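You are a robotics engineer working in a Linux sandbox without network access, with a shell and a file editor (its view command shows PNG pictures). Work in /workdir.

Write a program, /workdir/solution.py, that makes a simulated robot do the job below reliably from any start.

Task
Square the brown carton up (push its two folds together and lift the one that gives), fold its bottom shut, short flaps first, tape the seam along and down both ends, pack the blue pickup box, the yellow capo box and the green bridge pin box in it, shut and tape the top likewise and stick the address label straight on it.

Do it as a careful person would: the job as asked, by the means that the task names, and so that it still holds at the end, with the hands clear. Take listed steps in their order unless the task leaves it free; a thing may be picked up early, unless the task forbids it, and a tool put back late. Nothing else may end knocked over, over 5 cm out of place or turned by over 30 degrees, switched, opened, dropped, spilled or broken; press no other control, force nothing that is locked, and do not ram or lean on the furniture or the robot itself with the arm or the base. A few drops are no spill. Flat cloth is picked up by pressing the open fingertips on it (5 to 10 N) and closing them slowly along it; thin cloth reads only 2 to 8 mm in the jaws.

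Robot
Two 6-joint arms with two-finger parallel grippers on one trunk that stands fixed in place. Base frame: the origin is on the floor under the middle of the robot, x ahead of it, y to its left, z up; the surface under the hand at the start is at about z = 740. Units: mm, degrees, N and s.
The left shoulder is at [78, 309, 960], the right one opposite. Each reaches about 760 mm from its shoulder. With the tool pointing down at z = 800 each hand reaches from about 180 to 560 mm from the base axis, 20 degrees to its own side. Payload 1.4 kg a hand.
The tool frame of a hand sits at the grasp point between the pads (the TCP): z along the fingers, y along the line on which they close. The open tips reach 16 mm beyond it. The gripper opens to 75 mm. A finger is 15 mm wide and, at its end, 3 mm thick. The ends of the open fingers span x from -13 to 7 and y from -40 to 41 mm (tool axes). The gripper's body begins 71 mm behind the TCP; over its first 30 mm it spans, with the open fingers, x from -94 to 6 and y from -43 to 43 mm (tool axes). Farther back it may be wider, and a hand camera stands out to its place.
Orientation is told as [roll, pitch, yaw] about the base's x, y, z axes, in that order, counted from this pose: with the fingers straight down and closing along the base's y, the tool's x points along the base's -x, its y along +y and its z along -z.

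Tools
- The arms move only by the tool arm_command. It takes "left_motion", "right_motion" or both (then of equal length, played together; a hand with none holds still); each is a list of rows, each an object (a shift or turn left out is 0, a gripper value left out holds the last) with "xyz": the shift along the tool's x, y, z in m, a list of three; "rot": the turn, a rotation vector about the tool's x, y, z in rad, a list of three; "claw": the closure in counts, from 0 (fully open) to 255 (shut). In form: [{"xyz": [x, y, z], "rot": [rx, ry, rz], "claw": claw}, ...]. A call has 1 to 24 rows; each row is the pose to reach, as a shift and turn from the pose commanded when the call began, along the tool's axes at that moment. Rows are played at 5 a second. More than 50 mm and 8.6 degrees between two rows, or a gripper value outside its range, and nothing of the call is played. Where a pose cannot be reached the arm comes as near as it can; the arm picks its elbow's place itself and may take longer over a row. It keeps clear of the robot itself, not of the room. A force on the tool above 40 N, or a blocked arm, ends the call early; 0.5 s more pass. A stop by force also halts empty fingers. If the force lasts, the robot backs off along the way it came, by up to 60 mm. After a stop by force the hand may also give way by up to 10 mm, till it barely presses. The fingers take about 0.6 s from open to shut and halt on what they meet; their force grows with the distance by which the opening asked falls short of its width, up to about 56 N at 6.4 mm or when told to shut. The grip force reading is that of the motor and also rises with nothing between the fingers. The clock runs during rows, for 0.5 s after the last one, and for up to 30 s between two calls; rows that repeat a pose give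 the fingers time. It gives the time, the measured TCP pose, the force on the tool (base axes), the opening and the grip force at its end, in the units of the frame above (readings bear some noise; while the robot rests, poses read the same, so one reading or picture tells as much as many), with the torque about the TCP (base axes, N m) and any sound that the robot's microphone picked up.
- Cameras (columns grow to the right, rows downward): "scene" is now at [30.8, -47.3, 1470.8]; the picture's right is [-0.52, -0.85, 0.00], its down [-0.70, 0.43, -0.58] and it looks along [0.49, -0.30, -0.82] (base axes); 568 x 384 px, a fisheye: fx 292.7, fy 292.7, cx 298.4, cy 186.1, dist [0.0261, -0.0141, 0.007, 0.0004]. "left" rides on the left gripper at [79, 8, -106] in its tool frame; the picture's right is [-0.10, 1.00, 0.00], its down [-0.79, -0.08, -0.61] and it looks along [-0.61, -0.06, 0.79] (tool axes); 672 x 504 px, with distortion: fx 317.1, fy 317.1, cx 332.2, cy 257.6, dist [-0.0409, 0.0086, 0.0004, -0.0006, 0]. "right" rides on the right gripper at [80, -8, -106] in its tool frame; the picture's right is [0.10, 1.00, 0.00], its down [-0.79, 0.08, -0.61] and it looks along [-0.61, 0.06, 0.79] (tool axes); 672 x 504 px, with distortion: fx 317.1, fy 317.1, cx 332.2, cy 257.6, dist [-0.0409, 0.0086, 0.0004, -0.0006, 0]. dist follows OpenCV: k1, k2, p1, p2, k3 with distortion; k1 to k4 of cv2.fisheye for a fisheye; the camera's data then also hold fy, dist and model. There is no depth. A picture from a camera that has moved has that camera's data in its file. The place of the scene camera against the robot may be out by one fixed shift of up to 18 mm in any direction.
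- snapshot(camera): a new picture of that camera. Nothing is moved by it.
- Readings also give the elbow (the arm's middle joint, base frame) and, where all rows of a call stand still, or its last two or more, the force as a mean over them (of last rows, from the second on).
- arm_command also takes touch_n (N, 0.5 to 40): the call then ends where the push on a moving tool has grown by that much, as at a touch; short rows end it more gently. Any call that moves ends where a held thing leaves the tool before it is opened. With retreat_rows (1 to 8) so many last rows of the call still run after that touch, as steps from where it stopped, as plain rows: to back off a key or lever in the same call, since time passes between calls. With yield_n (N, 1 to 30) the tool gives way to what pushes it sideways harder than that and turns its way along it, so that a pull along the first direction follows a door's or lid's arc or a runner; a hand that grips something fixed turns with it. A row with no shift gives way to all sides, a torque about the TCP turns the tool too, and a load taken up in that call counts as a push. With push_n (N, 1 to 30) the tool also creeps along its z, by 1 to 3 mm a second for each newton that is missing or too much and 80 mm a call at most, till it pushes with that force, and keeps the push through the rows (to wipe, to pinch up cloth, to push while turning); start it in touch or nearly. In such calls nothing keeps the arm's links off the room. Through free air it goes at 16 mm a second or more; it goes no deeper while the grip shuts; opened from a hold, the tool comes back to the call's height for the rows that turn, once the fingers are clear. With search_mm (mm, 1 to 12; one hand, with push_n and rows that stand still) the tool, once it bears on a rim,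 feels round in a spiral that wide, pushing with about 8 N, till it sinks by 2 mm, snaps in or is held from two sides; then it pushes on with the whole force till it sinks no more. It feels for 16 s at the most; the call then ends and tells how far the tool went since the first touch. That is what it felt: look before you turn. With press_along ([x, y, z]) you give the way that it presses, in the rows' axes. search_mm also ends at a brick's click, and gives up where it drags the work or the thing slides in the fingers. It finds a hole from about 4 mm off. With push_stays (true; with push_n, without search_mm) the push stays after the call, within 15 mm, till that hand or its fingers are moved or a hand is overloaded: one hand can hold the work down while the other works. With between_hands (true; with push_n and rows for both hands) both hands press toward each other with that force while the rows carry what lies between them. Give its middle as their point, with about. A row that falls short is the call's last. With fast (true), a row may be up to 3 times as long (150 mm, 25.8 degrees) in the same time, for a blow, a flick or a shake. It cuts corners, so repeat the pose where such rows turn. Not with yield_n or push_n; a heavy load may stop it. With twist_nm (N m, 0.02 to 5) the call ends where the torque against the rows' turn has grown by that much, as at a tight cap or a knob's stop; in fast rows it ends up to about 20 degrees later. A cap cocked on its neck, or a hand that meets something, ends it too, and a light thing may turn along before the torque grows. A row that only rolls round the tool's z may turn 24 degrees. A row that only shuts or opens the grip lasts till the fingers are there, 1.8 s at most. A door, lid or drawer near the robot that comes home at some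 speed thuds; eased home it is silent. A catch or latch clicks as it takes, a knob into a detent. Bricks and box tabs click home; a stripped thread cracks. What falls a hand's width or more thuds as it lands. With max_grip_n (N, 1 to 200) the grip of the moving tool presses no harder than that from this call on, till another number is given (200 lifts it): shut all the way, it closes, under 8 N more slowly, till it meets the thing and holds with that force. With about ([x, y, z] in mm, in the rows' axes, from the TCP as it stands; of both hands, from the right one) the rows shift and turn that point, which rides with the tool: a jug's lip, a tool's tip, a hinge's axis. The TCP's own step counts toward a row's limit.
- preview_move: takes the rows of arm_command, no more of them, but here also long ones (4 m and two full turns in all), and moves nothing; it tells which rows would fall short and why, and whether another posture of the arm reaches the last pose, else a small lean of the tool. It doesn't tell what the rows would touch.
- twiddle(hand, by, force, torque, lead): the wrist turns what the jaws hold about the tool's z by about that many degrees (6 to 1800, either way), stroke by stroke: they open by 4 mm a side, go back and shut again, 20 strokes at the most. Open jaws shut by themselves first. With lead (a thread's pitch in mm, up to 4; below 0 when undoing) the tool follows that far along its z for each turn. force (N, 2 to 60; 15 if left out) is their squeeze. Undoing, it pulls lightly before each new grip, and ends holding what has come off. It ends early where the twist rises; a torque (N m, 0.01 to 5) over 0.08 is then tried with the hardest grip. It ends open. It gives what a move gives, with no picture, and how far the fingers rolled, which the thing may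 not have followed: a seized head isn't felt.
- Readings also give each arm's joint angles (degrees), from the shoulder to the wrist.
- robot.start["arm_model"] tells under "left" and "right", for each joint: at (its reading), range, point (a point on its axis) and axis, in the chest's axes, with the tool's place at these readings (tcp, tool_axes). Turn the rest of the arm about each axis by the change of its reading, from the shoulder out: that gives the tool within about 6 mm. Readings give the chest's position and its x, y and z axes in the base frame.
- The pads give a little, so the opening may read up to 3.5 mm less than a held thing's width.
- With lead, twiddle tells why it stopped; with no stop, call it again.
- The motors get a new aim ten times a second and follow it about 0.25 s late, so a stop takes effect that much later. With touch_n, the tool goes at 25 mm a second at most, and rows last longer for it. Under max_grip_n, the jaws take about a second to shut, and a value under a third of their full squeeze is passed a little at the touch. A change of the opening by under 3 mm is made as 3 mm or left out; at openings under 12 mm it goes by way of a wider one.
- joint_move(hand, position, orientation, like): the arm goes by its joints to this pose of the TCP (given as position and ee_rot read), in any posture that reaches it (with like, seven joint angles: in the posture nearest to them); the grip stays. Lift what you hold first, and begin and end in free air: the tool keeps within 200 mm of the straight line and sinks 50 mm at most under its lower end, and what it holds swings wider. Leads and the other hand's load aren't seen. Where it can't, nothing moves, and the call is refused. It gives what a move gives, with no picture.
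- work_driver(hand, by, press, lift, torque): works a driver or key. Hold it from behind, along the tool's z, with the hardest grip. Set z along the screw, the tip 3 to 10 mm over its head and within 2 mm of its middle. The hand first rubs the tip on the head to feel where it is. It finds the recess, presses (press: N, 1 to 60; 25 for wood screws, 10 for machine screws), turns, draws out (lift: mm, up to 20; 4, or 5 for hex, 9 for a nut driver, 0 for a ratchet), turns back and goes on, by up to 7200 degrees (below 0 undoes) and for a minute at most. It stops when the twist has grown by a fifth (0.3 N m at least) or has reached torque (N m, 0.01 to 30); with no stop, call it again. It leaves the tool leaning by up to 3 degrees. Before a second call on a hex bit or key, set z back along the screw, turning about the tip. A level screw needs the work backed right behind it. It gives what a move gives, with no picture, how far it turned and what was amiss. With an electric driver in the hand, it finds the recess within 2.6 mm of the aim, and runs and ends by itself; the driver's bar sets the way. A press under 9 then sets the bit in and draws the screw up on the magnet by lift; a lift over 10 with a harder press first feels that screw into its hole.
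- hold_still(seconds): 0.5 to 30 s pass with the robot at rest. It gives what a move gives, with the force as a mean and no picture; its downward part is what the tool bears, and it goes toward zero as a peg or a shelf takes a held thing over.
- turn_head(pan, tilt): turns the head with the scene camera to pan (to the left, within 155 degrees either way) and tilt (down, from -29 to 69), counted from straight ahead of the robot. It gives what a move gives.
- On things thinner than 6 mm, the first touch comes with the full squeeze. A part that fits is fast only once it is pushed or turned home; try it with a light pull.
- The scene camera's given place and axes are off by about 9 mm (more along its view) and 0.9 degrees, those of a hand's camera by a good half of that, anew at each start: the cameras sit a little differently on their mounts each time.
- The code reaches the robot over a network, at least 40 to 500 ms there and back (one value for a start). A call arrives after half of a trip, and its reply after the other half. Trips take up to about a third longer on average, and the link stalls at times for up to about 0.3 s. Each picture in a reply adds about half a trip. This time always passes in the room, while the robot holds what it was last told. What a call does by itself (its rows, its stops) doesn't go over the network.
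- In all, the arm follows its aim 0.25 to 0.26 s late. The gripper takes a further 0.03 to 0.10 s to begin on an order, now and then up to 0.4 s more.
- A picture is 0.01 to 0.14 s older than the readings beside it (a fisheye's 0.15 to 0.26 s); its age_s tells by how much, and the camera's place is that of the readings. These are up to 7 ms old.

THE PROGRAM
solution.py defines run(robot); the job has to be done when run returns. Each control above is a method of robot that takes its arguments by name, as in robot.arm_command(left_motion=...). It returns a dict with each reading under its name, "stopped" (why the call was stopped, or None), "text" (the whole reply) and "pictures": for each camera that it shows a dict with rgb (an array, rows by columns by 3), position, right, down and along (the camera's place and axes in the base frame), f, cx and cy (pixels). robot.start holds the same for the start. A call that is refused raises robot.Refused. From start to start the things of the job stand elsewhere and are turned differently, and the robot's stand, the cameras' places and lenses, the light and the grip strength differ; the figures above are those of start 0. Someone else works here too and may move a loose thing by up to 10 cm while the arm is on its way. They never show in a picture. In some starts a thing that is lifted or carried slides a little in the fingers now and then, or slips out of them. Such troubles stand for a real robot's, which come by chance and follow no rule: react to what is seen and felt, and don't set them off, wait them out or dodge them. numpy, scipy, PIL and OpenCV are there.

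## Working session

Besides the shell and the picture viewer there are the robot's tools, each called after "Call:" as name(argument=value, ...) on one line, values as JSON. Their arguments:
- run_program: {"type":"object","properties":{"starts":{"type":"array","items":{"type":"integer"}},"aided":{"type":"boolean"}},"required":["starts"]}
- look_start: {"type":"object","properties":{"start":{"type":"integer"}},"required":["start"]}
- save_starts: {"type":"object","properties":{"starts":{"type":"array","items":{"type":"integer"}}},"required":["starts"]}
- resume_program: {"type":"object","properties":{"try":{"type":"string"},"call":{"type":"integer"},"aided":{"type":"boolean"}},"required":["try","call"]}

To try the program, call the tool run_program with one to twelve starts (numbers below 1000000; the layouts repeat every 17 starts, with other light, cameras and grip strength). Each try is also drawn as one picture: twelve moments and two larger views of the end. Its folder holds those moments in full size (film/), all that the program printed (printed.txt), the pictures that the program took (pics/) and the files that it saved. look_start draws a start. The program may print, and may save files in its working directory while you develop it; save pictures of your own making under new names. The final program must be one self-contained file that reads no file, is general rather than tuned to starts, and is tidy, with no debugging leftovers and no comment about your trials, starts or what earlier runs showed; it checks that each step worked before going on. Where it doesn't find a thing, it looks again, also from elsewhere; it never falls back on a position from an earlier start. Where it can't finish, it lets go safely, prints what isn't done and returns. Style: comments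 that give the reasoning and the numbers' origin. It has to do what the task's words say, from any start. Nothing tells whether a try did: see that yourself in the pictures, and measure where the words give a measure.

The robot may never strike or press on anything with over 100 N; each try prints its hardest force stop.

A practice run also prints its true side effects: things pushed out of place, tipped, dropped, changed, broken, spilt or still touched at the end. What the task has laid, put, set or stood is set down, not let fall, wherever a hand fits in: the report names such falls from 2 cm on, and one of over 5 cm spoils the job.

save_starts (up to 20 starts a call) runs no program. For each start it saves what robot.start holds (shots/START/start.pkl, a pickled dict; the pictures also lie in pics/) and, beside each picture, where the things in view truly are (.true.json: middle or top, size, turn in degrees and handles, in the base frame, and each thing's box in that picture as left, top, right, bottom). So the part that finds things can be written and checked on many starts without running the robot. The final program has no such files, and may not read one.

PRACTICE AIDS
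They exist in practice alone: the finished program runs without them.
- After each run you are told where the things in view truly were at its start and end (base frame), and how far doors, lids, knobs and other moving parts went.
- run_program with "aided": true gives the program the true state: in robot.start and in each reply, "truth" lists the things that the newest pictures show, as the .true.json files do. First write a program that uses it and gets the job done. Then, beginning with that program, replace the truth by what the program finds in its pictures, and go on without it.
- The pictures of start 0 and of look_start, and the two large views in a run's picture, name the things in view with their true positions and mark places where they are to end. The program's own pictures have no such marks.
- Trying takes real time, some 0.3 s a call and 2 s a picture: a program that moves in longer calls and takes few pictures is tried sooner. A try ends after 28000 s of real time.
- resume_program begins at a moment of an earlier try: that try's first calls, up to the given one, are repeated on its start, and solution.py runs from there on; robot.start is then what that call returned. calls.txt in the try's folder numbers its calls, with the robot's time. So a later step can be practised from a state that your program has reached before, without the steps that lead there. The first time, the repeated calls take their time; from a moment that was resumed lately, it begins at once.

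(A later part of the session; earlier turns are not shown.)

```bash
cd /workdir && cat src/d_gun.py src/d_things.py src/e_bench.py
```

```text
# ---------------------------------------------------------------- the tape gun
# Its axes: the origin in the middle of the roller, x from the handle toward the head, y toward the
# blade, z along the roller to the open side, which is up where it lies.

ROLLER = 12.0
ROLL, ROLL_RADIUS = np.array([-102.5, 60.3, 0]), 52.5
HANDLE = np.array([-182.0, 32, -5])
SLANT = 10.0
GUN_WEIGHT, GUN_MIDDLE = 4.2, np.array([-120.0, 45, 0])
GUN_BALLS = np.array([[*ROLL[:2] + 28 * np.array([cosd(a), sind(a)]), 0, 28] for a in range(0, 360, 45)] +
                     [[-x, 32, 0, 15] for x in (160, 190, 250, 285)] + [[-45, 22, z, 14] for z in (-16, 14)] +
                     [[0, 0, z, 9] for z in (-18, 16)])


def gun_in_tool(slant):
    """The gun's pose in the frame of the tool that holds it, the camera toward its head."""
    R = (rot_z(180) @ rpy(0, slant, 0)).T
    return Pose(-R @ HANDLE, R)


def wielding(held, roller, R):
    """The tool's pose for a pose of the gun."""
    tool = R @ held.R.T
    return Pose(roller - tool @ held.p, tool)


def gun_axes(way, lean):
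    """The gun upright on its way, the blade behind, the handle leaning ahead."""
    x, y = -sind(lean) * way - cosd(lean) * Z, -cosd(lean) * way + sind(lean) * Z
    return np.column_stack([x, y, np.cross(x, y)])


def on_seam(carton, s):
    """The roller's middle, and the way that it presses, s mm along the tape from the middle of the seam."""
    way = carton.way
    flat, arc = LONG / 2 + CARD, np.pi / 2 * ROLLER
    bend = np.sign(s) * np.clip(90 * (abs(s) - flat) / arc, 0, 90)
    out = cosd(bend) * Z + sind(bend) * way
    return carton.middle + np.clip(s, -flat, flat) * way + (FACE - max(0, abs(s) - flat - arc)) * Z + ROLLER * out, -out


def gun_blocks(gun):
    """Blocks round the handle, the roll and the head of the lying gun."""
    return [Block(gun.p + gun.R @ [x, y, 1], gun.R @ rot_z(angle), size) for x, y, angle, size in (
        (-231, 32, 0, [126, 30, 40]), (-111, 65, 0, [88, 88, 58]), (-41, 15, -25, [115, 40, 58]))]


# ------------------------------------------------------------ finding the things
# Each finder returns what it found, or None. near is where the thing was last; without it, or if the
# thing is no longer there, the whole of the area is searched.

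BOXES = {"blue pickup box": (100, 52, 36), "yellow capo box": (95, 48, 28), "green bridge pin box": (70, 42, 26)}
LABEL, LABEL_HEIGHT = (76, 114, 0.2), 75.0
AREA = ((170, -750), (760, 350))    # what the arms reach of the table
SURE = 0.6      # a fit is believed if this share of its rim is seen; true ones have 0.8 or more, false ones 0.4


def yaw_of(R):
    return atan2d(R[1, 0], R[0, 0])


def find_box(views, name, others, near=None, floor=TABLE):
    """A box standing on any of its faces, with x along its length and z up."""
    paint, size = name.split()[0], BOXES[name]

    def place(sides, starts, rise=2.0):
        def model(x):
            return [Block([x[0], x[1], floor + sides[2] / 2 + x[3]], rot_z(x[2]), sides)]
        x, share = best_fit(model, ([*start, 0] for start in starts), [7, 7, 14, rise], views, [paint], others, 7)
        DEV.note('box', name, sides, x, round(share, 2))  #dev
        return share, model(x)[0] if share else None

    best = place(2 * near.half, [[*near.p[:2], yaw_of(near.R)]]) if near else (0, None)
    for i, j, k in ((0, 1, 2), (0, 2, 1), (1, 2, 0)):
        if best[0] < 0.75:
            sides = (size[i], size[j], size[k])
            plan = [Block([0, 0, floor + sides[2] / 2], np.eye(3), sides)]
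            starts = candidates(views, paint, plan, *AREA, np.arange(0, 180, 12), others, 3)
            best = max(best, place(sides, starts), key=lambda found: found[0])
    return best[1] if best[0] > SURE else None


def loose_flaps(carton, taped):
    """The flaps that are neither taped down nor under the carton."""
    return [key for key in carton.flaps if key[1] not in taped and carton.flap(*key).p[2] > TABLE + 45]


def fit_carton(views, like, taped, others, wide):
    """The carton near the one given, up to about wide mm and half as many degrees off; and its share."""
    flaps = loose_flaps(like, taped)

    def carton(x):
        bent = Carton(like.p, like.R, x[4], {**like.flaps, **dict(zip(flaps, x[5:]))})
        return bent.set_down(x[:2], rot_z(x[2]) @ rot_x(like.roll), x[3])

    shear = 0.2 if like.square < 8 else 1.0 if taped else 0.6 * wide
    x, share = fit(lambda x: carton(x).blocks(), [*like.middle[:2], yaw_of(like.R), 0, like.square, *map(like.flaps.get, flaps)],
                   [wide, wide, wide / 2.5, 1.5, shear] + [4] * len(flaps), views, ["card"], others, 12)
    return carton(x), share


def flap_angle(views, carton, key, others):
    """The angle of a flap at which the carton's edges show best; where little shows, it stays as expected."""
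    def merit(angle):
        blocks, total = carton.bent({key: angle}).blocks(), -min(abs(angle - carton.flaps[key]) / 4, 10)
        for outline in (Outline(view, blocks, others, 12) for view in views):
            if len(outline.block):
                seen = outline.edges(["card"], 2, 1)[1][:, 0]
                # An edge within the carton may fail to show, where both its sides are lit alike. Its rim can't.
                total += np.where(outline.rim, np.interp(seen, (0.05, 0.3), (-2.5, 1)), np.interp(seen, (0.08, 0.3), (-1, 1))).sum()
        return total
    return max(np.arange(-12.0, 101, 4), key=merit)


def find_carton(views, likes, taped, others, anywhere=False):
    """The carton, in one of the states that are expected, else shifted or rolled over."""
    def refined(like, wide):
        carton, share = fit_carton(views, like, taped, others, wide)
        if share > 0.3:
            for key in loose_flaps(carton, taped):
                if key[1] == carton.upper_end and carton.roll in (UPRIGHT, BOTTOM_UP):
                    carton = carton.bent({key: flap_angle(views, carton, key, others)})
            carton, share = fit_carton(views, carton, taped, others, 5)
        DEV.note('carton', round(share, 2), carton.middle, carton.roll)  #dev
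        return carton, share

    def elsewhere(like):
        skin = (np.vstack([block.skin() for block in like.blocks()]) - like.middle) @ rot_z(yaw_of(like.R))
        plan = [Block([0, 0, like.middle[2]], np.eye(3), 2 * np.percentile(abs(skin), 95, axis=0))]
        return [like.placed(*place) for place in candidates(views, "card", plan, (200, -450), (680, 150), np.arange(-135, -30, 9), others, 2)]

    def guesses():
        yield from () if anywhere else likes
        for like in likes:
            yield from elsewhere(like)
        last = likes[-1]
        if last.roll == LYING and not taped:
            yield from (guess for square in (2, 30, 55, 80) for guess in elsewhere(last.folded(square)))
        if last.square > 50:
            yield from (guess for roll in (90, 180, 270) for guess in elsewhere(last.placed(0, 0, -90, last.roll + roll)))

    best = (None, 0.0)
    for guess in guesses():
        best = max(best, refined(guess, 10), key=lambda found: found[1])
        if best[1] > 0.8:
            break
    return best[0] if best[1] > SURE else None


def gun_marks(gun):
    """What the fits know of the gun: the top of its roll, hub, knob and roller, and the handle."""
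    def at(x, y, z):
        return gun.p + gun.R @ [x, y, z]
    return [Disc(at(*ROLL[:2], 24), gun.R, 53), Disc(at(*ROLL[:2], 24.5), gun.R, 37), Disc(at(*ROLL[:2], 28.5), gun.R, 13.8),
            Disc(at(1, 0, 24.5), gun.R, ROLLER), Block(at(-228, 33, 0), gun.R, [130, 21, 29])]


GUN_PAINTS = ["card", "red", "red", "dark", "red"]


def find_gun(views, others, near=None):
    """The gun lying on its plate."""
    def lying(x):
        return Pose(np.array([x[0], x[1], TABLE + 28 + x[3]]) - rot_z(x[2]) @ ROLL, rot_z(x[2]))

    def starts():
        if near:
            yield [*(near.p + near.R @ ROLL)[:2], yaw_of(near.R), 0]
        red = [Block([0, 0, TABLE + 45], np.eye(3), [62, 62, 1]), Block([-126, -27, 0], np.eye(3), [130, 24, 1])]
        for start in candidates(views, "red", red, *AREA, np.arange(-180, 180, 8), others, 3):
            yield [*start, 0]

    x, share = best_fit(lambda x: gun_marks(lying(x)), starts(), [7, 7, 4, 2], views, GUN_PAINTS, others, 7, 0.7)
    DEV.note('gun', x, round(share, 2))  #dev
    return lying(x) if share > SURE else None


def find_label(views, others, near=None):
    """The label on its feeder, with y pointing away from its free end."""
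    def model(x):
        return [Block([x[0], x[1], TABLE + LABEL_HEIGHT + x[3]], rot_z(x[2]), LABEL)]

    def starts():
        if near:
            yield [*near.p[:2], yaw_of(near.R), 0]
        for start in candidates(views, "white", model([0, 0, 0, 0]), (420, -150), AREA[1], np.arange(-150, -29, 8), others, 3):
            yield [*start, 0]

    x, share = best_fit(model, starts(), [6, 6, 5, 2], views, ["white"], others, 7)
    DEV.note('label', x, round(share, 2))  #dev
    return model(x)[0] if share > SURE + 0.1 else None


def feeder_under(label):
    return Block(label.at(y=27, z=-LABEL_HEIGHT / 2), label.R, [120, 118, LABEL_HEIGHT])


def find_leaflet(spots, views):
    """The leaflet behind the carton. Its plane, leaning back by 27 degrees, holds most of the raised spots."""
    spots = spots[(spots[:, 2] > TABLE + 20) & (spots[:, 0] > 400) & (spots[:, 1] < 250) & (spots[:, 1] > -650)]
    best = (0, None, None)
    for yaw in np.arange(-120, -60, 1.0):
        depth = spots @ rot_z(yaw) @ rot_x(-27)[:, 1]
        on = abs(depth - depth[:, None]) < 4
        best = max(best, (on.sum(1).max(), yaw, spots[on[on.sum(1).argmax()]]), key=lambda found: found[0])
    _, yaw, on = best
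    across, depth = np.median(on @ rot_z(yaw) @ rot_x(-27), 0)[:2]

    def model(x):
        R = rot_z(yaw) @ rot_x(-27)
        middle = R @ [across + x[0], depth + x[1], (TABLE + 133 - depth * R[2, 1]) / R[2, 2]]
        return [Block(middle, rot_z(x[2]) @ R, [420, 2, 297])]

    x, share = best_fit(model, ([shift, 0, 0] for shift in (40, 80, 0, 120)), [20, 3, 2], views, ["white"], step=25, ample=0.6)
    DEV.note('leaflet', x, round(share, 2))  #dev
    return model(x)[0]


def find_station(views, others):
    """x of the table's front edge and y of the station's left border, from the blue mat beyond that border."""
    blue, cells = from_above(views, "blue mat", TABLE, (130, -50), (620, 500), others)
    along = np.median(blue[cells[:, 0, 0] > 400], 0)
    j = 5 + np.argmax([np.minimum(along[j:j + 5], 0.6).mean() - along[:j].max() - along[j - 5:j].mean() for j in range(5, len(along) - 5)])
    strip = blue[:, j + 1:j + 5].mean(1)
    i = np.argmax(np.convolve(strip, np.ones(6) / 6, "valid") > 0.4)
    return cells[i, 0, 0] - 12, cells[0, j, 1] - 10


# ------------------------------------------------------- the robot at its bench

STATION = 816.0     # from the station's left border to its right one


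def stowed(arm):
    """A pose beside the trunk, from which the arm hides nothing of the table."""
    return Pose([90, -560 * arm.side, 950], rpy(0, 0, -120 if arm.side > 0 else 85))


def lookout(arm):
    """A pose from which a hand's camera sees the carton from its side, and the head's camera sees past the arm."""
    sight = ((200, -460, 1070), (430, -260, 930), -20) if arm.side > 0 else ((200, 220, 1120), (430, -160, 880), -60)
    return aimed(*sight, arm)


def leaning(toward, by, camera):
    """Tool axes with the fingers leaning from straight down, and the camera on the given side."""
    return axes(sind(by) * unit(toward) - cosd(by) * Z, np.asarray(camera, float))


def touching(spot, inward, R):
    """The pose at which the foremost edge of the shut fingertips meets a face at this spot."""
    return tip_at(spot - (abs(inward @ R[:, :2]) @ [7.5, 3]) * inward, R)


class Bench:
    """What is known of the things on the table, the looks that keep it true, and moves that keep clear of them."""

    def __init__(self, robot):
        self.body = Body(robot)
        self.left, self.right = self.body.arms
        self.carton = self.expected = None      # as last seen, and as the step under way is to leave it
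        self.taped = set()                      # its ends that are
        self.boxes, self.packed = {}, []        # the boxes that stand somewhere; the names of those in the carton
        self.gun = self.gun_home = self.held = None     # held: the gun's pose in the right hand, while it is there
        self.label = self.feeder = self.leaflet = None
        self.front = self.border = None         # x of the table's edge, y of the station's left border

    def other(self, arm):
        return self.left if arm is self.right else self.right

    def shape(self, arm, width=None):
        return Shape(arm, arm.width if width is None else width, arm.load)

    def things(self, without=()):
        """Blocks for all that stands in the station, other than the carton and what is in it."""
        blocks = [box for name, box in self.boxes.items() if name not in (*without, *self.packed)]
        blocks += [block for name, block in (("feeder", self.feeder), ("leaflet", self.leaflet)) if block and name not in without]
        return blocks + (gun_blocks(self.gun) if self.gun and not self.held and "gun" not in without else [])

    def neighbours(self):
        """Blocks for the stations on both sides: low things from just beyond the borders, and leaflets like ours."""
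        sides = ((self.border, 1), (self.border - STATION, -1))
        return ([Block([self.front + 300, y + 230 * out, TABLE + 25], np.eye(3), [600, 400, 50]) for y, out in sides] +
                [Block([self.leaflet.p[0], y + 280 * out, self.leaflet.p[2]], rot_z(-90) @ rot_x(-27), [500, 60, 297]) for y, out in sides])

    def around(self, carton=None, without=(), other=None):
        """The obstacles: the things, the carton (as it is, or as given) and maybe another arm."""
        return Obstacles(self.things(without) + self.neighbours() + (carton or self.carton).blocks(without), other)

    # ---------------------------------------------------------------- moving

    def travel(self, goals, widths=None, exact=True):
        """Takes arms by free ways to their goals, one after the other."""
        for arm, goal in goals.items():
            other = self.other(arm)
            shape = self.shape(arm, max((widths or {}).get(arm, 0), arm.width))
            for refuge, idle in ((lookout, other in list(goals)[1:]), (stowed, max(other.goal.apart(lookout(other))) < 3)):
                if idle and Obstacles([], (self.shape(other), other.goal)).spare(shape, goal) < (-3 if refuge is lookout else 25):
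                    self.travel({other: refuge(other)}, exact=False)
            if max(arm.goal.apart(goal)) > 3 or widths:
                arm.trim = np.zeros(6)
                rows = route(shape, self.around(other=(self.shape(other), other.goal)), arm.goal, goal)
                self.body.play({arm: rows + rows[-1:]}, widths)
        if exact:
            self.body.settle(*goals)

    def approach(self, poses, widths, recheck=None):
        """Brings hands just short of a thing, looks whether it is still there, and corrects them by what is seen.

        poses is a function that gives each hand's pose from what is known at the time.
        """
        self.travel(poses(), widths, exact=False)
        (recheck or self.recheck_carton)(self.glance(*poses()))
        self.body.move(poses(), speed=60)
        self.body.settle(*poses())

    def seize(self, arm, what, least, most, **options):
        """Shuts the jaws, and makes sure by their opening that the thing is between them."""
        self.body.grip({arm: 0}, **options)
        if arm.width > most:
            self.body.grip({arm: 0})
        DEV.note('seize', what, arm.width, self.body.reply[arm.name + '_grip_force'])  #dev
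        if not least <= arm.width <= most:
            raise Trouble(f"the {arm.name} hand has no proper hold of the {what}")

    # ---------------------------------------------------------------- looking

    def glance(self, *arms):
        return [self.body.look(name) for name in ("scene", *(arm.name for arm in arms))]

    def look_from(self, arm, eyes, target):
        """A list with a picture of the target from the first of the eyes that the hand's camera gets to, or an empty one."""
        other = self.other(arm)
        shape, around = self.shape(arm), self.around(other=(self.shape(other), other.goal))
        for eye, roll in itertools.product(eyes, (0, 30, -30, 60, -60)):
            pose = aimed(eye, target, roll, arm)
            if arm.room(pose) > 6 and around.spare(shape, pose) > 20:
                self.travel({arm: pose}, exact=False)
                return [self.body.look(arm.name)]
        return []

    def survey(self):
        """Calibrates the arms and cameras, and finds everything."""
        body = self.body
        body.take(body.robot.turn_head(pan=-15, tilt=55))
        body.play({arm: arm.swing(arm.goal, stowed(arm)) for arm in body.arms})
        views = [body.look("scene")]
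        for arm in body.arms:
            for sight in SURVEY[arm.name]:
                pose = aimed(*sight, arm)
                body.play({arm: arm.swing(arm.goal, pose) + [pose]})
                views.append(body.look(arm.name))
            body.play({arm: arm.swing(arm.goal, stowed(arm))})
        spots = calibrate(body, views)
        self.carton = Carton([400, -150, TABLE + CARD], rot_z(-90), 2)
        self.update(views, guess=True)
        # The pictures alone leave the height of it all open by some millimetres; the table settles it.
        heights = [box.p[2] - box.half[2] for box in self.boxes.values()] + [self.carton.lowest - 1]
        error = (np.median(heights) - TABLE) * Z
        body.head = (body.head[0] - error @ views[0].given.R, body.head[1])
        for arm in body.arms:
            arm.shift = arm.shift - error
            arm.goal = arm.pose
        for view in views:
            view.p = view.p - error
        self.update(views)
        self.leaflet = find_leaflet(spots - error, views)
        self.front, self.border = find_station(views, self.things())
        DEV.surveyed(self, error)  #dev

    def update(self, views, guess=False):
        """Finds all things anew. Those that don't show are taken to be where they were. Tells if the carton showed."""
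        carton = find_carton(views, [like for like in (self.carton, self.expected) if like], self.taped, self.things(), guess)
        self.carton, self.expected = carton or self.carton, None if carton else self.expected
        walls = self.carton.blocks()
        for name in BOXES:
            if name not in self.packed:
                box = find_box(views, name, walls + self.things([name]), self.boxes.get(name))
                self.boxes.update({name: box} if box else {})
        self.gun = find_gun(views, walls + self.things(["gun"]), self.gun) or self.gun
        self.gun_home = self.gun_home or self.gun
        if self.label or not self.feeder:
            self.label = find_label(views, walls + self.things(["feeder"]), self.label) or self.label
            self.feeder = self.label and feeder_under(self.label)
        return bool(carton)

    def watch(self, thoroughly=False):
        """Steps back and looks at the station from three sides; if that won't do, from more."""
        self.travel({arm: lookout(arm) for arm in self.body.arms}, exact=False)
        self.body.pin_down()
        views = self.glance(*self.body.arms)
        if thoroughly or not self.update(views):
            for arm, eyes, target in ((self.left, ((330, 160, 1130), (280, 200, 1130)), (500, 20, 760)),
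                                      (self.right, ((350, -480, 1120), (300, -450, 1130)), (480, -440, 760))):
                views += self.look_from(arm, eyes, target)
                self.travel({arm: lookout(arm)}, exact=False)
            if not self.update(views):
                raise Trouble("the carton is not to be seen")
        DEV.watched(self, 'watch')  #dev
        return views

    def recheck_carton(self, views, strict=True):
        """Corrects the carton's place by pictures from close by."""
        hand = self.right.pose
        carried = gun_blocks(Pose(hand.p + hand.R @ self.held.p, hand.R @ self.held.R)) if self.held else []
        carton, share = fit_carton(views, self.carton, self.taped, self.things() + carried, 6)
        shift = np.linalg.norm(carton.middle - self.carton.middle)
        DEV.note('recheck', round(share, 2), carton.middle - self.carton.middle)  #dev
        if share > SURE - 0.1 and shift < 22:
            self.carton = carton
        elif strict:
            raise Trouble("the carton is not where it was")
        DEV.watched(self, 'close')  #dev

    def spot(self, carton, ys, yaws, hardship=lambda carton: 0, without=()):
        """A free place for the standing carton, near to where the arms work best.

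        ys and yaws give that place at 350, 410 and 470 mm from the robot.
        """
        things, places = self.things(["leaflet", *without]), []
        for x, shift, twist in itertools.product(range(345, 500, 12), range(-45, 61, 15), (0, -8, 8)):
            y, yaw = (np.interp(x, (350, 410, 470), values) for values in (ys, yaws))
            places.append((abs(x - 415) / 150 + max(0, 362 - x) / 20 + abs(shift) / 70 + abs(twist) / 20, x, y + shift, yaw + twist))
        best = (np.inf, None)
        for cost, *place in sorted(places):
            if cost < best[0]:
                there = carton.placed(*place)
                cost += max(0, self.front - 5 - min(there.wall(side).skin()[:, 0].min() for side in there.SIDES)) / 12
            if cost < best[0]:
                cost += max(0, 14 - room_between(there.blocks(), [self.leaflet])) / 5 + max(0, 40 - room_between(there.blocks(), things)) / 35
            if cost < best[0]:
                best = min(best, (cost + hardship(there), there), key=lambda found: found[0])
        DEV.note('dry spot', round(best[0], 2), brief(best[1], False))  #dev
        return best[1]
```

```bash
cd /workdir && cat src/f_carton.py
```

```text
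# ------------------------------------------------------ work on the carton

# Where the carton stands for each kind of work: the ys and yaws for Bench.spot. Elsewhere a wrist comes
# to its limit, or an arm too near the other one.
FOR_SHORT_FLAPS = (-180, -165, -130), (-88, -88, -86)
FOR_LONG_FLAPS = (-260, -240, -210), (-90, -88, -84)
FOR_PACKING = (-225, -225, -215), (-82, -82, -82)
FOR_TAPE = (-215, -215, -215), (-70, -60, -54)
SLANTS = (22, 15, 8, 0, -8)


def pinching(arm, flap, end, slant, along, depth, back=0):
    """The pose at which a hand holds a long flap: coming from its own side, slanted to the flap's edge."""
    inward, u = -end * flap.R[:, 1], flap.R[:, 0] * arm.side * np.sign(flap.R[1, 0])
    return Pose(flap.p - (along + 10 * back) * u + (depth - FLAP / 2 - back * (depth + 22)) * inward,
                axes(cosd(slant) * u + sind(slant) * inward, cosd(slant) * inward - sind(slant) * u))


def by_corner(arm, carton, side, angle, force, back, slant):
    """The pose at which a hand holds an upper long flap by its corner, and presses down 64 mm inside the wall."""
    end, wall = carton.upper_end, carton.wall(side)
    pose = pinching(arm, carton.flap(side, end, angle), end, slant, LONG / 2 - 14 + 42 * back, 12)
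    return pose.pushing(-force * Z, pose.p + (64 - (pose.p - wall.p) @ wall.R[:, 2]) * wall.R[:, 2])


def off_place(carton, goal):
    """How far the carton is from the goal, in mm; a degree counts as three."""
    return max(np.linalg.norm((carton.middle - goal.middle)[:2]), 3 * abs(yaw_of(carton.R) - yaw_of(goal.R)))


class Folder(Bench):
    """The steps that square, turn and fold the carton."""

    @property
    def weight(self):
        """Of the carton with what is in it (N)."""
        return 1.0 + 1.3 * len(self.packed)

    def square_up(self):
        """Pushes the folds together, lifts the right one, and bends it far over: a crease gives back 50 degrees."""
        body, left, right = self.body, self.left, self.right
        u, start = self.carton.R[:, 0], max(2, min(self.carton.square, 80))

        def at(angle):
            """The carton on its way up; it is pushed to the right to make room for the left hand."""
            return Carton(self.carton.p + 85 * u * np.clip((angle - 88) / 4, 0, 1), self.carton.R, angle)

        def hold(angle, force, y, roll, R):
            # The left fingers lean toward the carton, so that only their lowest edge meets the fold:
            # on the upper layer, a push would hold the carton shut.
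            late, raised = np.clip((angle - 88) / 4, 0, 1), np.clip((angle - 65) / 20, 0, 1)
            tip = at(angle).at(-LONG / 2 - 4 - 2 * raised, y, 3 - CARD + 18 * raised)
            down = np.clip((60 - angle) / 3, 0, 7) * (force > 0)
            return tip_at(tip, R @ rpy(-roll - late * (57 - roll), 0, 0)).pushing(force * u - down * Z, tip)

        def lead(angle, force, y, R):
            # The fold lies against the side of the right fingers, 18 mm up, where they are 10 mm from
            # their middle; from 110 degrees on, their tip bears on the wall.
            depth = np.clip(angle / 5, 4, 18)
            out = CARD + 3 + depth * max(0.385, -cosd(angle) / sind(angle))
            tip = at(angle).at(LONG / 2 + WIDE * cosd(angle) + out, y, WIDE * sind(angle) - depth)
            along = unit(at(angle).at(-LONG / 2, y) - tip) - np.clip((angle - 100) / 50, 0, 1) * Z
            return tip_at(tip, R).pushing(force * unit(along), tip)

        near = {a: self.around(at(a)) for a in (2, 46, 88, 92, 135)}
        options = []
        for y, roll, pitch, yaw in itertools.product((0, -25, 25, -42, 42), (43, 37, 31), (0, 10, 20), (0, 12, -12)):
            way = (y, roll, self.carton.R @ rot_z(90 + yaw) @ rot_y(-pitch))
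            stations = [(hold(2, 0, *way).shifted(-8 * u + 30 * Z), near[2]), (hold(2, 30, *way), near[88]),
                        (hold(92, 6, *way), near[92])]
            options.append((abs(y) / 300 + pitch / 100 + abs(yaw) / 100 + (43 - roll) / 40,
                            self.shape(left, 0), stations, way))
        by_left = best_of(options, "hold the left fold")
        options = []
        for pitch, yaw in itertools.product((0, 15, 28, -12), (0, 15, -15)):
            way = (by_left[0], self.carton.R @ rot_z(90 + yaw) @ rpy(0, -pitch, 0))
            stations = [(lead(a, f, *way), near[a]) for a, f in ((2, 30), (46, 10), (88, 5), (92, 5), (135, 8))]
            options.append((abs(pitch) / 100 + abs(yaw) / 100, self.shape(right, 0), stations, way))
        by_right = best_of(options, "lead the right fold")

        def beside(up):
            return {left: hold(start, 0, *by_left).shifted(-8 * u + up * Z), right: lead(start, 0, *by_right).shifted(10 * u + up * Z)}

        def push(*steps):
            """Goes through (angle, force) steps, each but the first with the number of rows that it takes."""
            rows = [row for a, b in zip(steps, steps[1:]) for row in np.linspace(a[:2], b[:2], b[2] + 1)[1:]]
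            body.play({left: [hold(a, f * (0.7 if a > 40 else 1), *by_left) for a, f in rows],
                       right: [lead(a, f, *by_right) for a, f in rows]})

        def span():
            return np.linalg.norm(np.subtract(*(arm.pose.p + TIP * arm.pose.R[:, 2] for arm in body.arms)))

        self.approach(lambda: beside(30), {left: 0, right: 0})
        self.expected = at(92).folded(85)
        body.move(beside(3), speed=30)
        body.settle(left, right, within=2)
        # The left fingers are planted on the table first, lest they pass over the thin fold.
        body.move({left: hold(start, 0, *by_left).shifted(-6 * u - 2 * Z).pushing(-5 * Z)}, speed=15)
        body.move({right: lead(start, 2, *by_right)}, speed=15)
        if start < 30:
            push((start, 2), (start, 10, 4), (start + 9, 13, 5), (start + 9, 13, 2))
            flat_span = span()
            for force in (28, 33, 36) if start < 12 else ():    # it takes 18 to 26 N to get the folds off dead centre
                push((11, 13), (13, force, 7), (13, force, 2), (24, 18, 4), (36, 13, 5), (36, 13, 1))
                DEV.note(force, round(span() - flat_span, 1))  #dev
                if span() < flat_span - 11:     # open to 36 degrees, the folds are 17 mm nearer
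                    break
                push((36, 13), (11, 13, 9))
            else:
                if start < 12:
                    raise Trouble("the carton does not open")
        push((max(start, 36), 13 if start < 30 else 3), (max(start, 54), 6, 6), (88, 3, 12), (92, 3, 9), (120, 4, 10),
             (137, 6, 7), (137, 10, 4), (132, 3, 4), (92, 0, 10))
        body.move({left: left.goal.shifted(-25 * u + 15 * Z), right: right.goal.shifted(40 * u + 10 * Z)}, speed=60)

    # ---------------------------------------------------------------- turning

    def slide(self, goal):
        """Moves the carton over the table between the fingertips, low down, where they don't skew it."""
        body, sense = self.body, np.sign(turn_of(goal.R @ self.carton.R.T)[2])
        way = self.carton.way_to(goal, 12)
        near = [(carton, self.around(carton)) for carton in way[::4]]

        def press(arm, carton, gap, lean, aside, follow, spin):
            wall = carton.wall(arm.name)
            spot = wall.at(z=-CARD / 2) + wall.R[:, :2] @ (-np.round(wall.R[2, :2]) * (wall.half[:2] - 32))
            spot = spot + 32 * sense * arm.side * np.cross(Z, carton.R[:, 0])       # off the middle, to turn it
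            u = rot_z(aside) @ (follow * carton.R[:, 0] + (1 - follow) * way[6].R[:, 0])
            return touching(spot, wall.R[:, 2], leaning(-arm.side * u, lean, np.cross(u, Z)) @ rot_z(spin)).shifted(-gap * wall.R[:, 2])

        hows = {}
        for arm in body.arms:
            shape = self.shape(arm, 0)
            hows[arm] = best_of([(abs(how[0] - 32) / 60 + abs(how[1]) / 100 + (1 - how[2]) / 10 + abs(how[3]) / 200, shape,
                                  [(press(arm, carton, 0, *how), around) for carton, around in near] +
                                  [(press(arm, carton, 15, *how), around) for carton, around in (near[0], near[-1])], how)
                                 for how in itertools.product((26, 32, 40, 50, 62), (0, 15, -15, 30, -30, -45), (1, 0.5, 0), (0, 45, -45))],
                                "slide the carton")
        self.approach(lambda: {arm: press(arm, self.carton, 15, *how) for arm, how in hows.items()}, dict.fromkeys(hows, 0))
        self.expected = goal = self.carton.set_down(goal.middle, goal.R)
        way = self.carton.way_to(goal, 8 + int(off_place(self.carton, goal) / 12))
        body.move({arm: press(arm, way[0], -5, *how) for arm, how in hows.items()}, speed=30)
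        body.play({arm: [press(arm, carton, -5, *how).pushing(1.5 * self.weight * carton.wall(arm.name).R[:, 2])
                         for carton in way[:1] * 2 + way + way[-1:]] for arm, how in hows.items()})
        body.move({arm: press(arm, goal, 15, *how) for arm, how in hows.items()}, speed=40)

    def stand_up(self, may_slide):
        """Takes the lying carton by the upper flap of its bottom, and rolls it over onto its top flaps.

        The flap's crease would not bear the carton, so its far edge stays on the table all the way. Where
        the hand can't get at the flap, the carton is only slid to a better place.
        """
        body, arm, key = self.body, self.left, ("back", -1)
        goal = self.spot(self.carton.placed(0, 0, 0, BOTTOM_UP), *FOR_SHORT_FLAPS)
        bends = np.interp(range(25), (0, 16, 24), (25, 25, 0))      # the hand leads by what the crease gives

        def grasp(carton, bend, back, slant, along):
            flap, u = carton.flap(*key, -bend), carton.R[:, 0]
            inward = flap.R[:, 1]
            return Pose(flap.p + along * u + (18 - FLAP / 2 - 40 * back) * inward - back * 10 * u,
                        axes(cosd(slant) * u + sind(slant) * inward, inward))

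        def entry(carton, back, *how):
            return Pose(grasp(carton, -carton.flaps[key], back, *how).p, grasp(carton, bends[0], back, *how).R)

        options, shape, things = [], self.shape(arm, 30), self.things()
        places = [self.carton.placed(goal.middle[0] + dx, goal.middle[1] + dy, yaw)
                  for dx in (-25, 0, 25) for dy in (-20, 15) for yaw in (-108, -98, -88)] if may_slide else []
        for first in [self.carton] + places:
            way = first.way_to(goal, 6)
            near = [self.around(carton, [key]) for carton in way]
            cost = off_place(first, self.carton) / 2000 + 0.3 * (first is not self.carton)
            cost += np.linalg.norm((first.middle - goal.middle)[:2]) / 400
            cost += max(0, 10 - min(room_between(carton.blocks(), things) for carton in way)) / 8
            for how in itertools.product((22, 30, 40, 50), (0, -20, -40)):
                stations = [(entry(first, back, *how), near[0]) for back in (1, 0)] + [(grasp(goal, 0, 1, *how), near[-1])]
                stations += [(grasp(carton, bend, 0, *how), around) for carton, bend, around in zip(way, bends[::4], near)]
                options.append((cost + abs(how[1] + 20) / 150 + abs(how[0] - 30) / 60, shape, stations, (first, *how)))
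        while True:
            first, *how = best_of(options, "stand the carton up")
            if first is self.carton:
                break
            try:
                return self.slide(first)
            except Unreachable:
                options = [option for option in options if option[-1][0] is not first]
        self.approach(lambda: {arm: entry(self.carton, 1, *how)}, {arm: 40})
        body.move({arm: entry(self.carton, 0, *how)}, speed=50)
        body.move({arm: grasp(self.carton, bends[0], 0, *how)}, speed=30, widths={arm: 0})
        self.seize(arm, "flap", 1.2, 6)
        self.expected = goal = self.carton.set_down(goal.middle, goal.R)
        body.play({arm: [grasp(carton, bend, 0, *how).pushing(0.6 * Z) for carton, bend in zip(self.carton.way_to(goal, 24), bends)]})
        body.move({arm: [grasp(goal, 0, 0, *how)] * 3})
        body.grip({arm: 24})
        body.move({arm: grasp(goal, 0, 1, *how)}, speed=60)

    def tip_over(self, toward):
        """Turns the carton a quarter about its length, on the shortest way toward the given roll.

        The fingertips squeeze its ends 6 cm off its middle of mass, on the side that is to come up, so it
        swings round by its own weight as they lift it.
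        """
        body, force = self.body, 5.0
        roll = self.carton.roll + (90 if (toward - self.carton.roll) % 360 == 90 else -90)
        goal = self.spot(self.carton.placed(0, 0, 0, toward), *(FOR_PACKING if self.taped else FOR_SHORT_FLAPS))
        yaw = yaw_of(goal.R) if roll % 180 else (yaw_of(goal.R) + yaw_of(self.carton.R)) / 2
        goal = self.carton.placed(*goal.middle[:2], yaw, roll)
        pivot = goal.R[2, 1:] * [48, 60] - self.carton.R[2, 1:] * [32, 8]
        near = [(carton, self.around(carton)) for carton in self.carton.way_to(goal, 3)]

        def press(arm, carton, gap, lean, aside, spin):
            inward = -arm.side * carton.R[:, 0]
            spot = carton.middle + carton.R @ [arm.side * (LONG / 2 + CARD), *pivot]
            R = leaning(rot_z(aside) @ inward, lean, np.cross(carton.R[:, 0], Z)) @ rot_z(spin)
            return touching(spot, inward, R).shifted(-gap * inward)

        hows = {}
        for arm in body.arms:
            shape = self.shape(arm, 0)
            hows[arm] = best_of([(abs(how[0] - 45) / 60 + abs(abs(how[1]) - 15) / 100 + abs(how[2]) / 300, shape,
                                  [(press(arm, carton, 0, *how), around) for carton, around in near] +
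                                  [(press(arm, carton, 15, *how), around) for carton, around in (near[0], near[-1])], how)
                                 for how in itertools.product((32, 40, 50, 60), (0, 15, -15, 30, -30, -40, -50), (0, 30, -30))],
                                "turn the carton")
        self.approach(lambda: {arm: press(arm, self.carton, 15, *how) for arm, how in hows.items()}, dict.fromkeys(hows, 0))
        self.expected, first = goal, self.carton
        steps = [(first, 0, newtons) for newtons in np.linspace(0, force, 5)]
        steps += [(carton, lift, force) for carton, lift in zip(first.way_to(goal, 24), np.interp(range(25), (0, 8, 18, 24), (0, 8, 8, 0)))]
        steps += [(goal, -3, newtons) for newtons in np.linspace(force, 0, 6)]
        body.move({arm: press(arm, first, -2, *how) for arm, how in hows.items()}, speed=30)
        body.play({arm: [press(arm, carton, -2, *how).shifted(lift * Z).pushing(-newtons * arm.side * carton.R[:, 0] + 0.06 * lift * Z)
                         for carton, lift, newtons in steps] for arm, how in hows.items()})
        body.move({arm: press(arm, goal, 15, *how) for arm, how in hows.items()}, speed=40)

    # ---------------------------------------------------------------- folding

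    def drag(self, arm, grasp, goal):
        """Moves the carton to the goal by a flap. grasp gives the hand's pose for any place of the carton."""
        goal = self.carton.set_down(goal.middle, goal.R)
        if off_place(self.carton, goal) > 12:
            self.expected = goal
            lift = self.weight / 3 * Z      # lightened, it drags less on the soft arm
            self.body.move({arm: [grasp(carton).pushing(lift) for carton in self.carton.way_to(goal, 4)] + [grasp(goal)]}, speed=40, spin=15)
            self.body.settle(arm, within=4)
            self.carton = goal

    def fold_short(self, arm):
        """Folds the short flap on this arm's side, while the other hand holds the near long flap.

        As long as the carton is a mere tube, a push anywhere but right beside the held wall would shear it.
        """
        body, other, end, held = self.body, self.other(arm), self.carton.upper_end, self.carton.near_side
        key, shape, holder = (held, end), self.shape(arm, 0), self.shape(other, 30)
        goal = self.spot(self.carton, *FOR_SHORT_FLAPS)
        later = self.spot_for_long_flaps(self.carton) if arm is self.left else goal

        def grasp(carton, hold, back=0):
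            return pinching(other, carton.flap(*key), end, *hold, 18, back)

        def bent(carton, angle):
            return carton.folded(np.interp(angle, (0, 25), (carton.square, 89)), held).bent({(arm.name, end): angle})

        def on_flap(carton, angle, force, lean, pitch, spin):
            inward, near = -arm.side * carton.R[:, 0], -carton.wall(held).R[:, 2]
            flap, late = bent(carton, angle).flap(arm.name, end), np.interp(angle, (55, 100), (0, 1))
            lean = np.interp(angle, (100, 135), (lean, min(0.7 * lean, 25)))
            R = axes(np.tan(np.radians([lean, pitch])) @ [inward, -near] - Z, near) @ rot_z(-late * spin * arm.side)
            beside = max((35 if self.taped else 11) + np.tan(np.radians(pitch)) * (FLAP + 4 - 62 * cosd(angle)),
                         np.interp(angle + 12 * arm.side, (45, 100, 120, 150), (0, 90, 90, 65)))
            spot = flap.at(x=np.sign(flap.R[:, 0] @ near) * (WIDE / 2 - beside), y=end * (62 - FLAP / 2), z=-CARD / 2)
            return touching(spot, flap.R[:, 2], R).pushing(force * flap.R[:, 2], spot)

        def pushes(carton, holds):
            """The options for the pushing hand, with each of these (cost, hold) of the other one."""
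            angles = (-18, 15, 45, 70, 90, 115, 130, 147)
            ways = {how: [on_flap(carton, a, 5 * (a > 0), *how) for a in angles]
                    for how in itertools.product((5, 15, 25, 35, 44), (0, 4, 8, 12, 18, 24), (90, 70, 110))}
            for cost, hold in holds:
                near = [self.around(bent(carton, max(a, 0)), other=(self.shape(other, 3), grasp(carton, hold))) for a in angles]
                for how, way in ways.items():
                    yield cost + abs(how[0] - 15) / 80 + how[1] / 30 + abs(how[2] - 90) / 200, shape, list(zip(way, near)), (hold, how)

        def push(poses):
            body.play({arm: poses, other: [holding.pushing(-pose.force * [1, 1, 0], pose.p) for pose in poses]})
            DEV.watched(self, 'push', arm)  #dev

        places, holds = [(carton, self.around(carton, [key])) for carton in (self.carton, goal, later)], []
        for hold in itertools.product((22, 30, 38, 45, 55, 65, 72, 80, 90), (50, 70, 88, 97)):
            found = ease(holder, [(grasp(carton, hold, back), around) for carton, around in places for back in (0, 1)], 0)
            if found > 0:
                holds.append((0.6 * (1 - found) + abs(hold[0] - 45) / 100 + abs((70 if arm is self.right else 88) - hold[1]) / 60, hold))
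        hold, _ = best_of(pushes(goal, sorted(holds)[:5]), "fold a short flap")
        self.approach(lambda: {other: grasp(self.carton, hold, 1)}, {other: 34})
        body.move({other: grasp(self.carton, hold)}, speed=60)
        self.seize(other, "flap", 1.2, 6)
        self.drag(other, lambda carton: grasp(carton, hold), goal)
        holding, start = other.goal, self.carton.flaps[arm.name, end]
        _, how = best_of(pushes(self.carton, [(0, hold)]), "fold a short flap", -1)
        self.approach(lambda: {arm: on_flap(self.carton, start - 18, 0, *how)}, {arm: 0})
        carton, self.expected = self.carton, bent(self.carton, 85)
        push([on_flap(carton, a, np.interp(a - start, (0, 35), (1, 5.5)), *how) for a in np.arange(start - 14, 86, 4.5)])
        # The flap's corners catch on the rim unless the carton is square within 3 degrees. So the finger
        # lets up, which frees it of its friction, and rocks the carton through square as it comes down again.
        squaring = -unit(arm.side * carton.R[:, 2] + (1 if held == "front" else -1) * carton.R[:, 0])
        for bias in (0, 2, -2, 3):
            push([on_flap(carton, a, np.interp(a, (60, 85), (0.5, 4)), *how) for a in (80, 70, 62, 62, 70, 80, 88)])
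            push([on_flap(carton, a, 4, *how).pushing((bias + n) * squaring)
                  for a, n in zip(range(91, 120, 3), (1, 2, 2, 0, -2, -2, 0, 2, 1, 0))])
            DEV.note('      depth', round(arm.pose.p[2] - on_flap(carton, 90, 0, *how).p[2]))  #dev
            if arm.pose.p[2] < on_flap(carton, 106, 0, *how).p[2]:
                push([on_flap(carton, a, 5, *how) for a in (*range(120, 150, 5), 148, 148)])
                break
        push([on_flap(carton, a, np.interp(a, (80, 145), (0, 4)), *how) for a in (135, 120, 110, 100, 90, 80, 70)[bias != 0:]])
        body.move({arm: arm.goal.shifted(30 * Z)})
        self.carton = self.expected
        if arm is self.left:
            self.travel({arm: lookout(arm)}, exact=False)
            self.drag(other, lambda carton: grasp(carton, hold), later)
        body.grip({other: 30})
        body.move({other: grasp(self.carton, hold, 1)}, speed=60)

    def crease(self, side):
        """Squeezes a folded short flap against its wall, so that it stays down by itself.

        A crease keeps about half of its greatest bend. The jaws stand astride the wall, so the carton
        feels no push.
        """
        body, arm, end = self.body, self.right, self.carton.upper_end
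        key = (side, end)

        def astride(depth, gap, width, lean, across):
            wall = self.carton.wall(side)
            far, hinge = wall.R[:, 0] * np.sign(wall.R[0, 0]), self.carton.flap(*key, 0).at(y=-end * FLAP / 2)
            return tip_at(hinge + across * far - depth * Z + (width / 2 - CARD / 2 - gap) * wall.R[:, 2], leaning(far, lean, -far))

        shape, around = self.shape(arm, 52), self.around(without=[key])
        how = best_of([(how[0] / 100 + abs(how[1]) / 200, shape,
                        [(astride(depth, 5, 52, *how), around) for depth in (-50, 30)] + [(astride(30, 0, 10, *how), around)], how)
                       for how in itertools.product((0, 8, 16, 24), range(-30, 31, 10))], "crease a flap")
        self.approach(lambda: {arm: astride(-50, 6, 52, *how)}, {arm: 52})
        self.expected = self.carton.bent({key: 92})
        body.move({arm: [astride(depth, 6, 52, *how).pushing(-force * Z) for depth, force in ((-25, 0), (0, 7), (15, 7), (30, 6))]}, speed=35)
        DEV.watched(self, 'astride', arm)  #dev
        if arm.pose.p[2] > arm.goal.p[2] + 20:
            raise Trouble("the fingers don't get down astride the wall")
        for width, force in ((36, 4), (14, 3)):
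            body.move({arm: astride(30, 0, width, *how).pushing(-force * Z)}, speed=20, widths={arm: width})
        body.move({arm: astride(30, 6, 52, *how).pushing(-2 * Z)}, speed=40, widths={arm: 52})
        body.move({arm: astride(-40, 6, 52, *how)}, speed=60)

    def spot_for_long_flaps(self, carton, without=()):
        shape, bare = self.shape(self.left, 30), Obstacles([])

        def hardship(carton):
            return 1 - min(max(ease(shape, [(by_corner(self.left, carton, side, *step, slant), bare)
                                            for step in ((88, 8, 0), (52, 0, 1), (0, 0, 1))], -1) for slant in SLANTS)
                           for side in ("front", "back"))
        return self.spot(carton, *FOR_LONG_FLAPS, hardship, without)

    def fold_long(self, side):
        """Takes a long flap by its left corner and rolls it down. By the near one, it then drags the carton to be taped.

        The crease yields at 0.5 N m, which would tip the carton over. Pressed down with 8 N, 6 cm
        inside the wall, the carton stands firm, and the table takes all of the load.
        """
        body, arm, end = self.body, self.left, self.carton.upper_end
        key = (side, end)
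        goal = self.spot(self.carton, *FOR_TAPE) if side == self.carton.near_side else self.carton

        def grasp(carton, *how):
            return by_corner(arm, carton, side, *how)

        shape, before, after = self.shape(arm, 30), self.around(without=[key]), self.around(goal, [key])
        slant = best_of([(abs(slant - 22) / 120, shape,
                          [(grasp(self.carton, *step, slant), before) for step in ((None, 0, 1), (None, 0, 0), (35, 8, 0), (55, 8, 0))] +
                          [(grasp(self.carton, 88, 8, 0, slant), Obstacles([]))] + [(grasp(goal, 50, 0, back, slant), after) for back in (0, 1)],
                          slant) for slant in SLANTS], "hold a long flap")
        self.approach(lambda: {arm: grasp(self.carton, None, 0, 1, slant)}, {arm: 34})
        body.move({arm: grasp(self.carton, None, 0, 0, slant)}, speed=50)
        self.seize(arm, "flap", 1.2, 6)
        first = self.carton.flaps[key]
        self.carton = self.carton.bent({key: 48})
        body.play({arm: [grasp(self.carton, a, min(8, 1 + (a - first) / 4), 0, slant) for a in (*np.arange(first + 5, 87, 5), 88, 88, 88)]})
        DEV.watched(self, 'rolled', arm)  #dev
        body.play({arm: [grasp(self.carton, a, max(0, a - 54) / 4, 0, slant) for a in (*range(80, 54, -5), 52, 52)]})
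        if side == self.carton.near_side:
            self.drag(arm, lambda carton: grasp(carton, 52, 0, 0, slant), goal)
        body.grip({arm: 30})
        body.move({arm: grasp(self.carton, 50, 0, 1, slant)}, speed=60)
```

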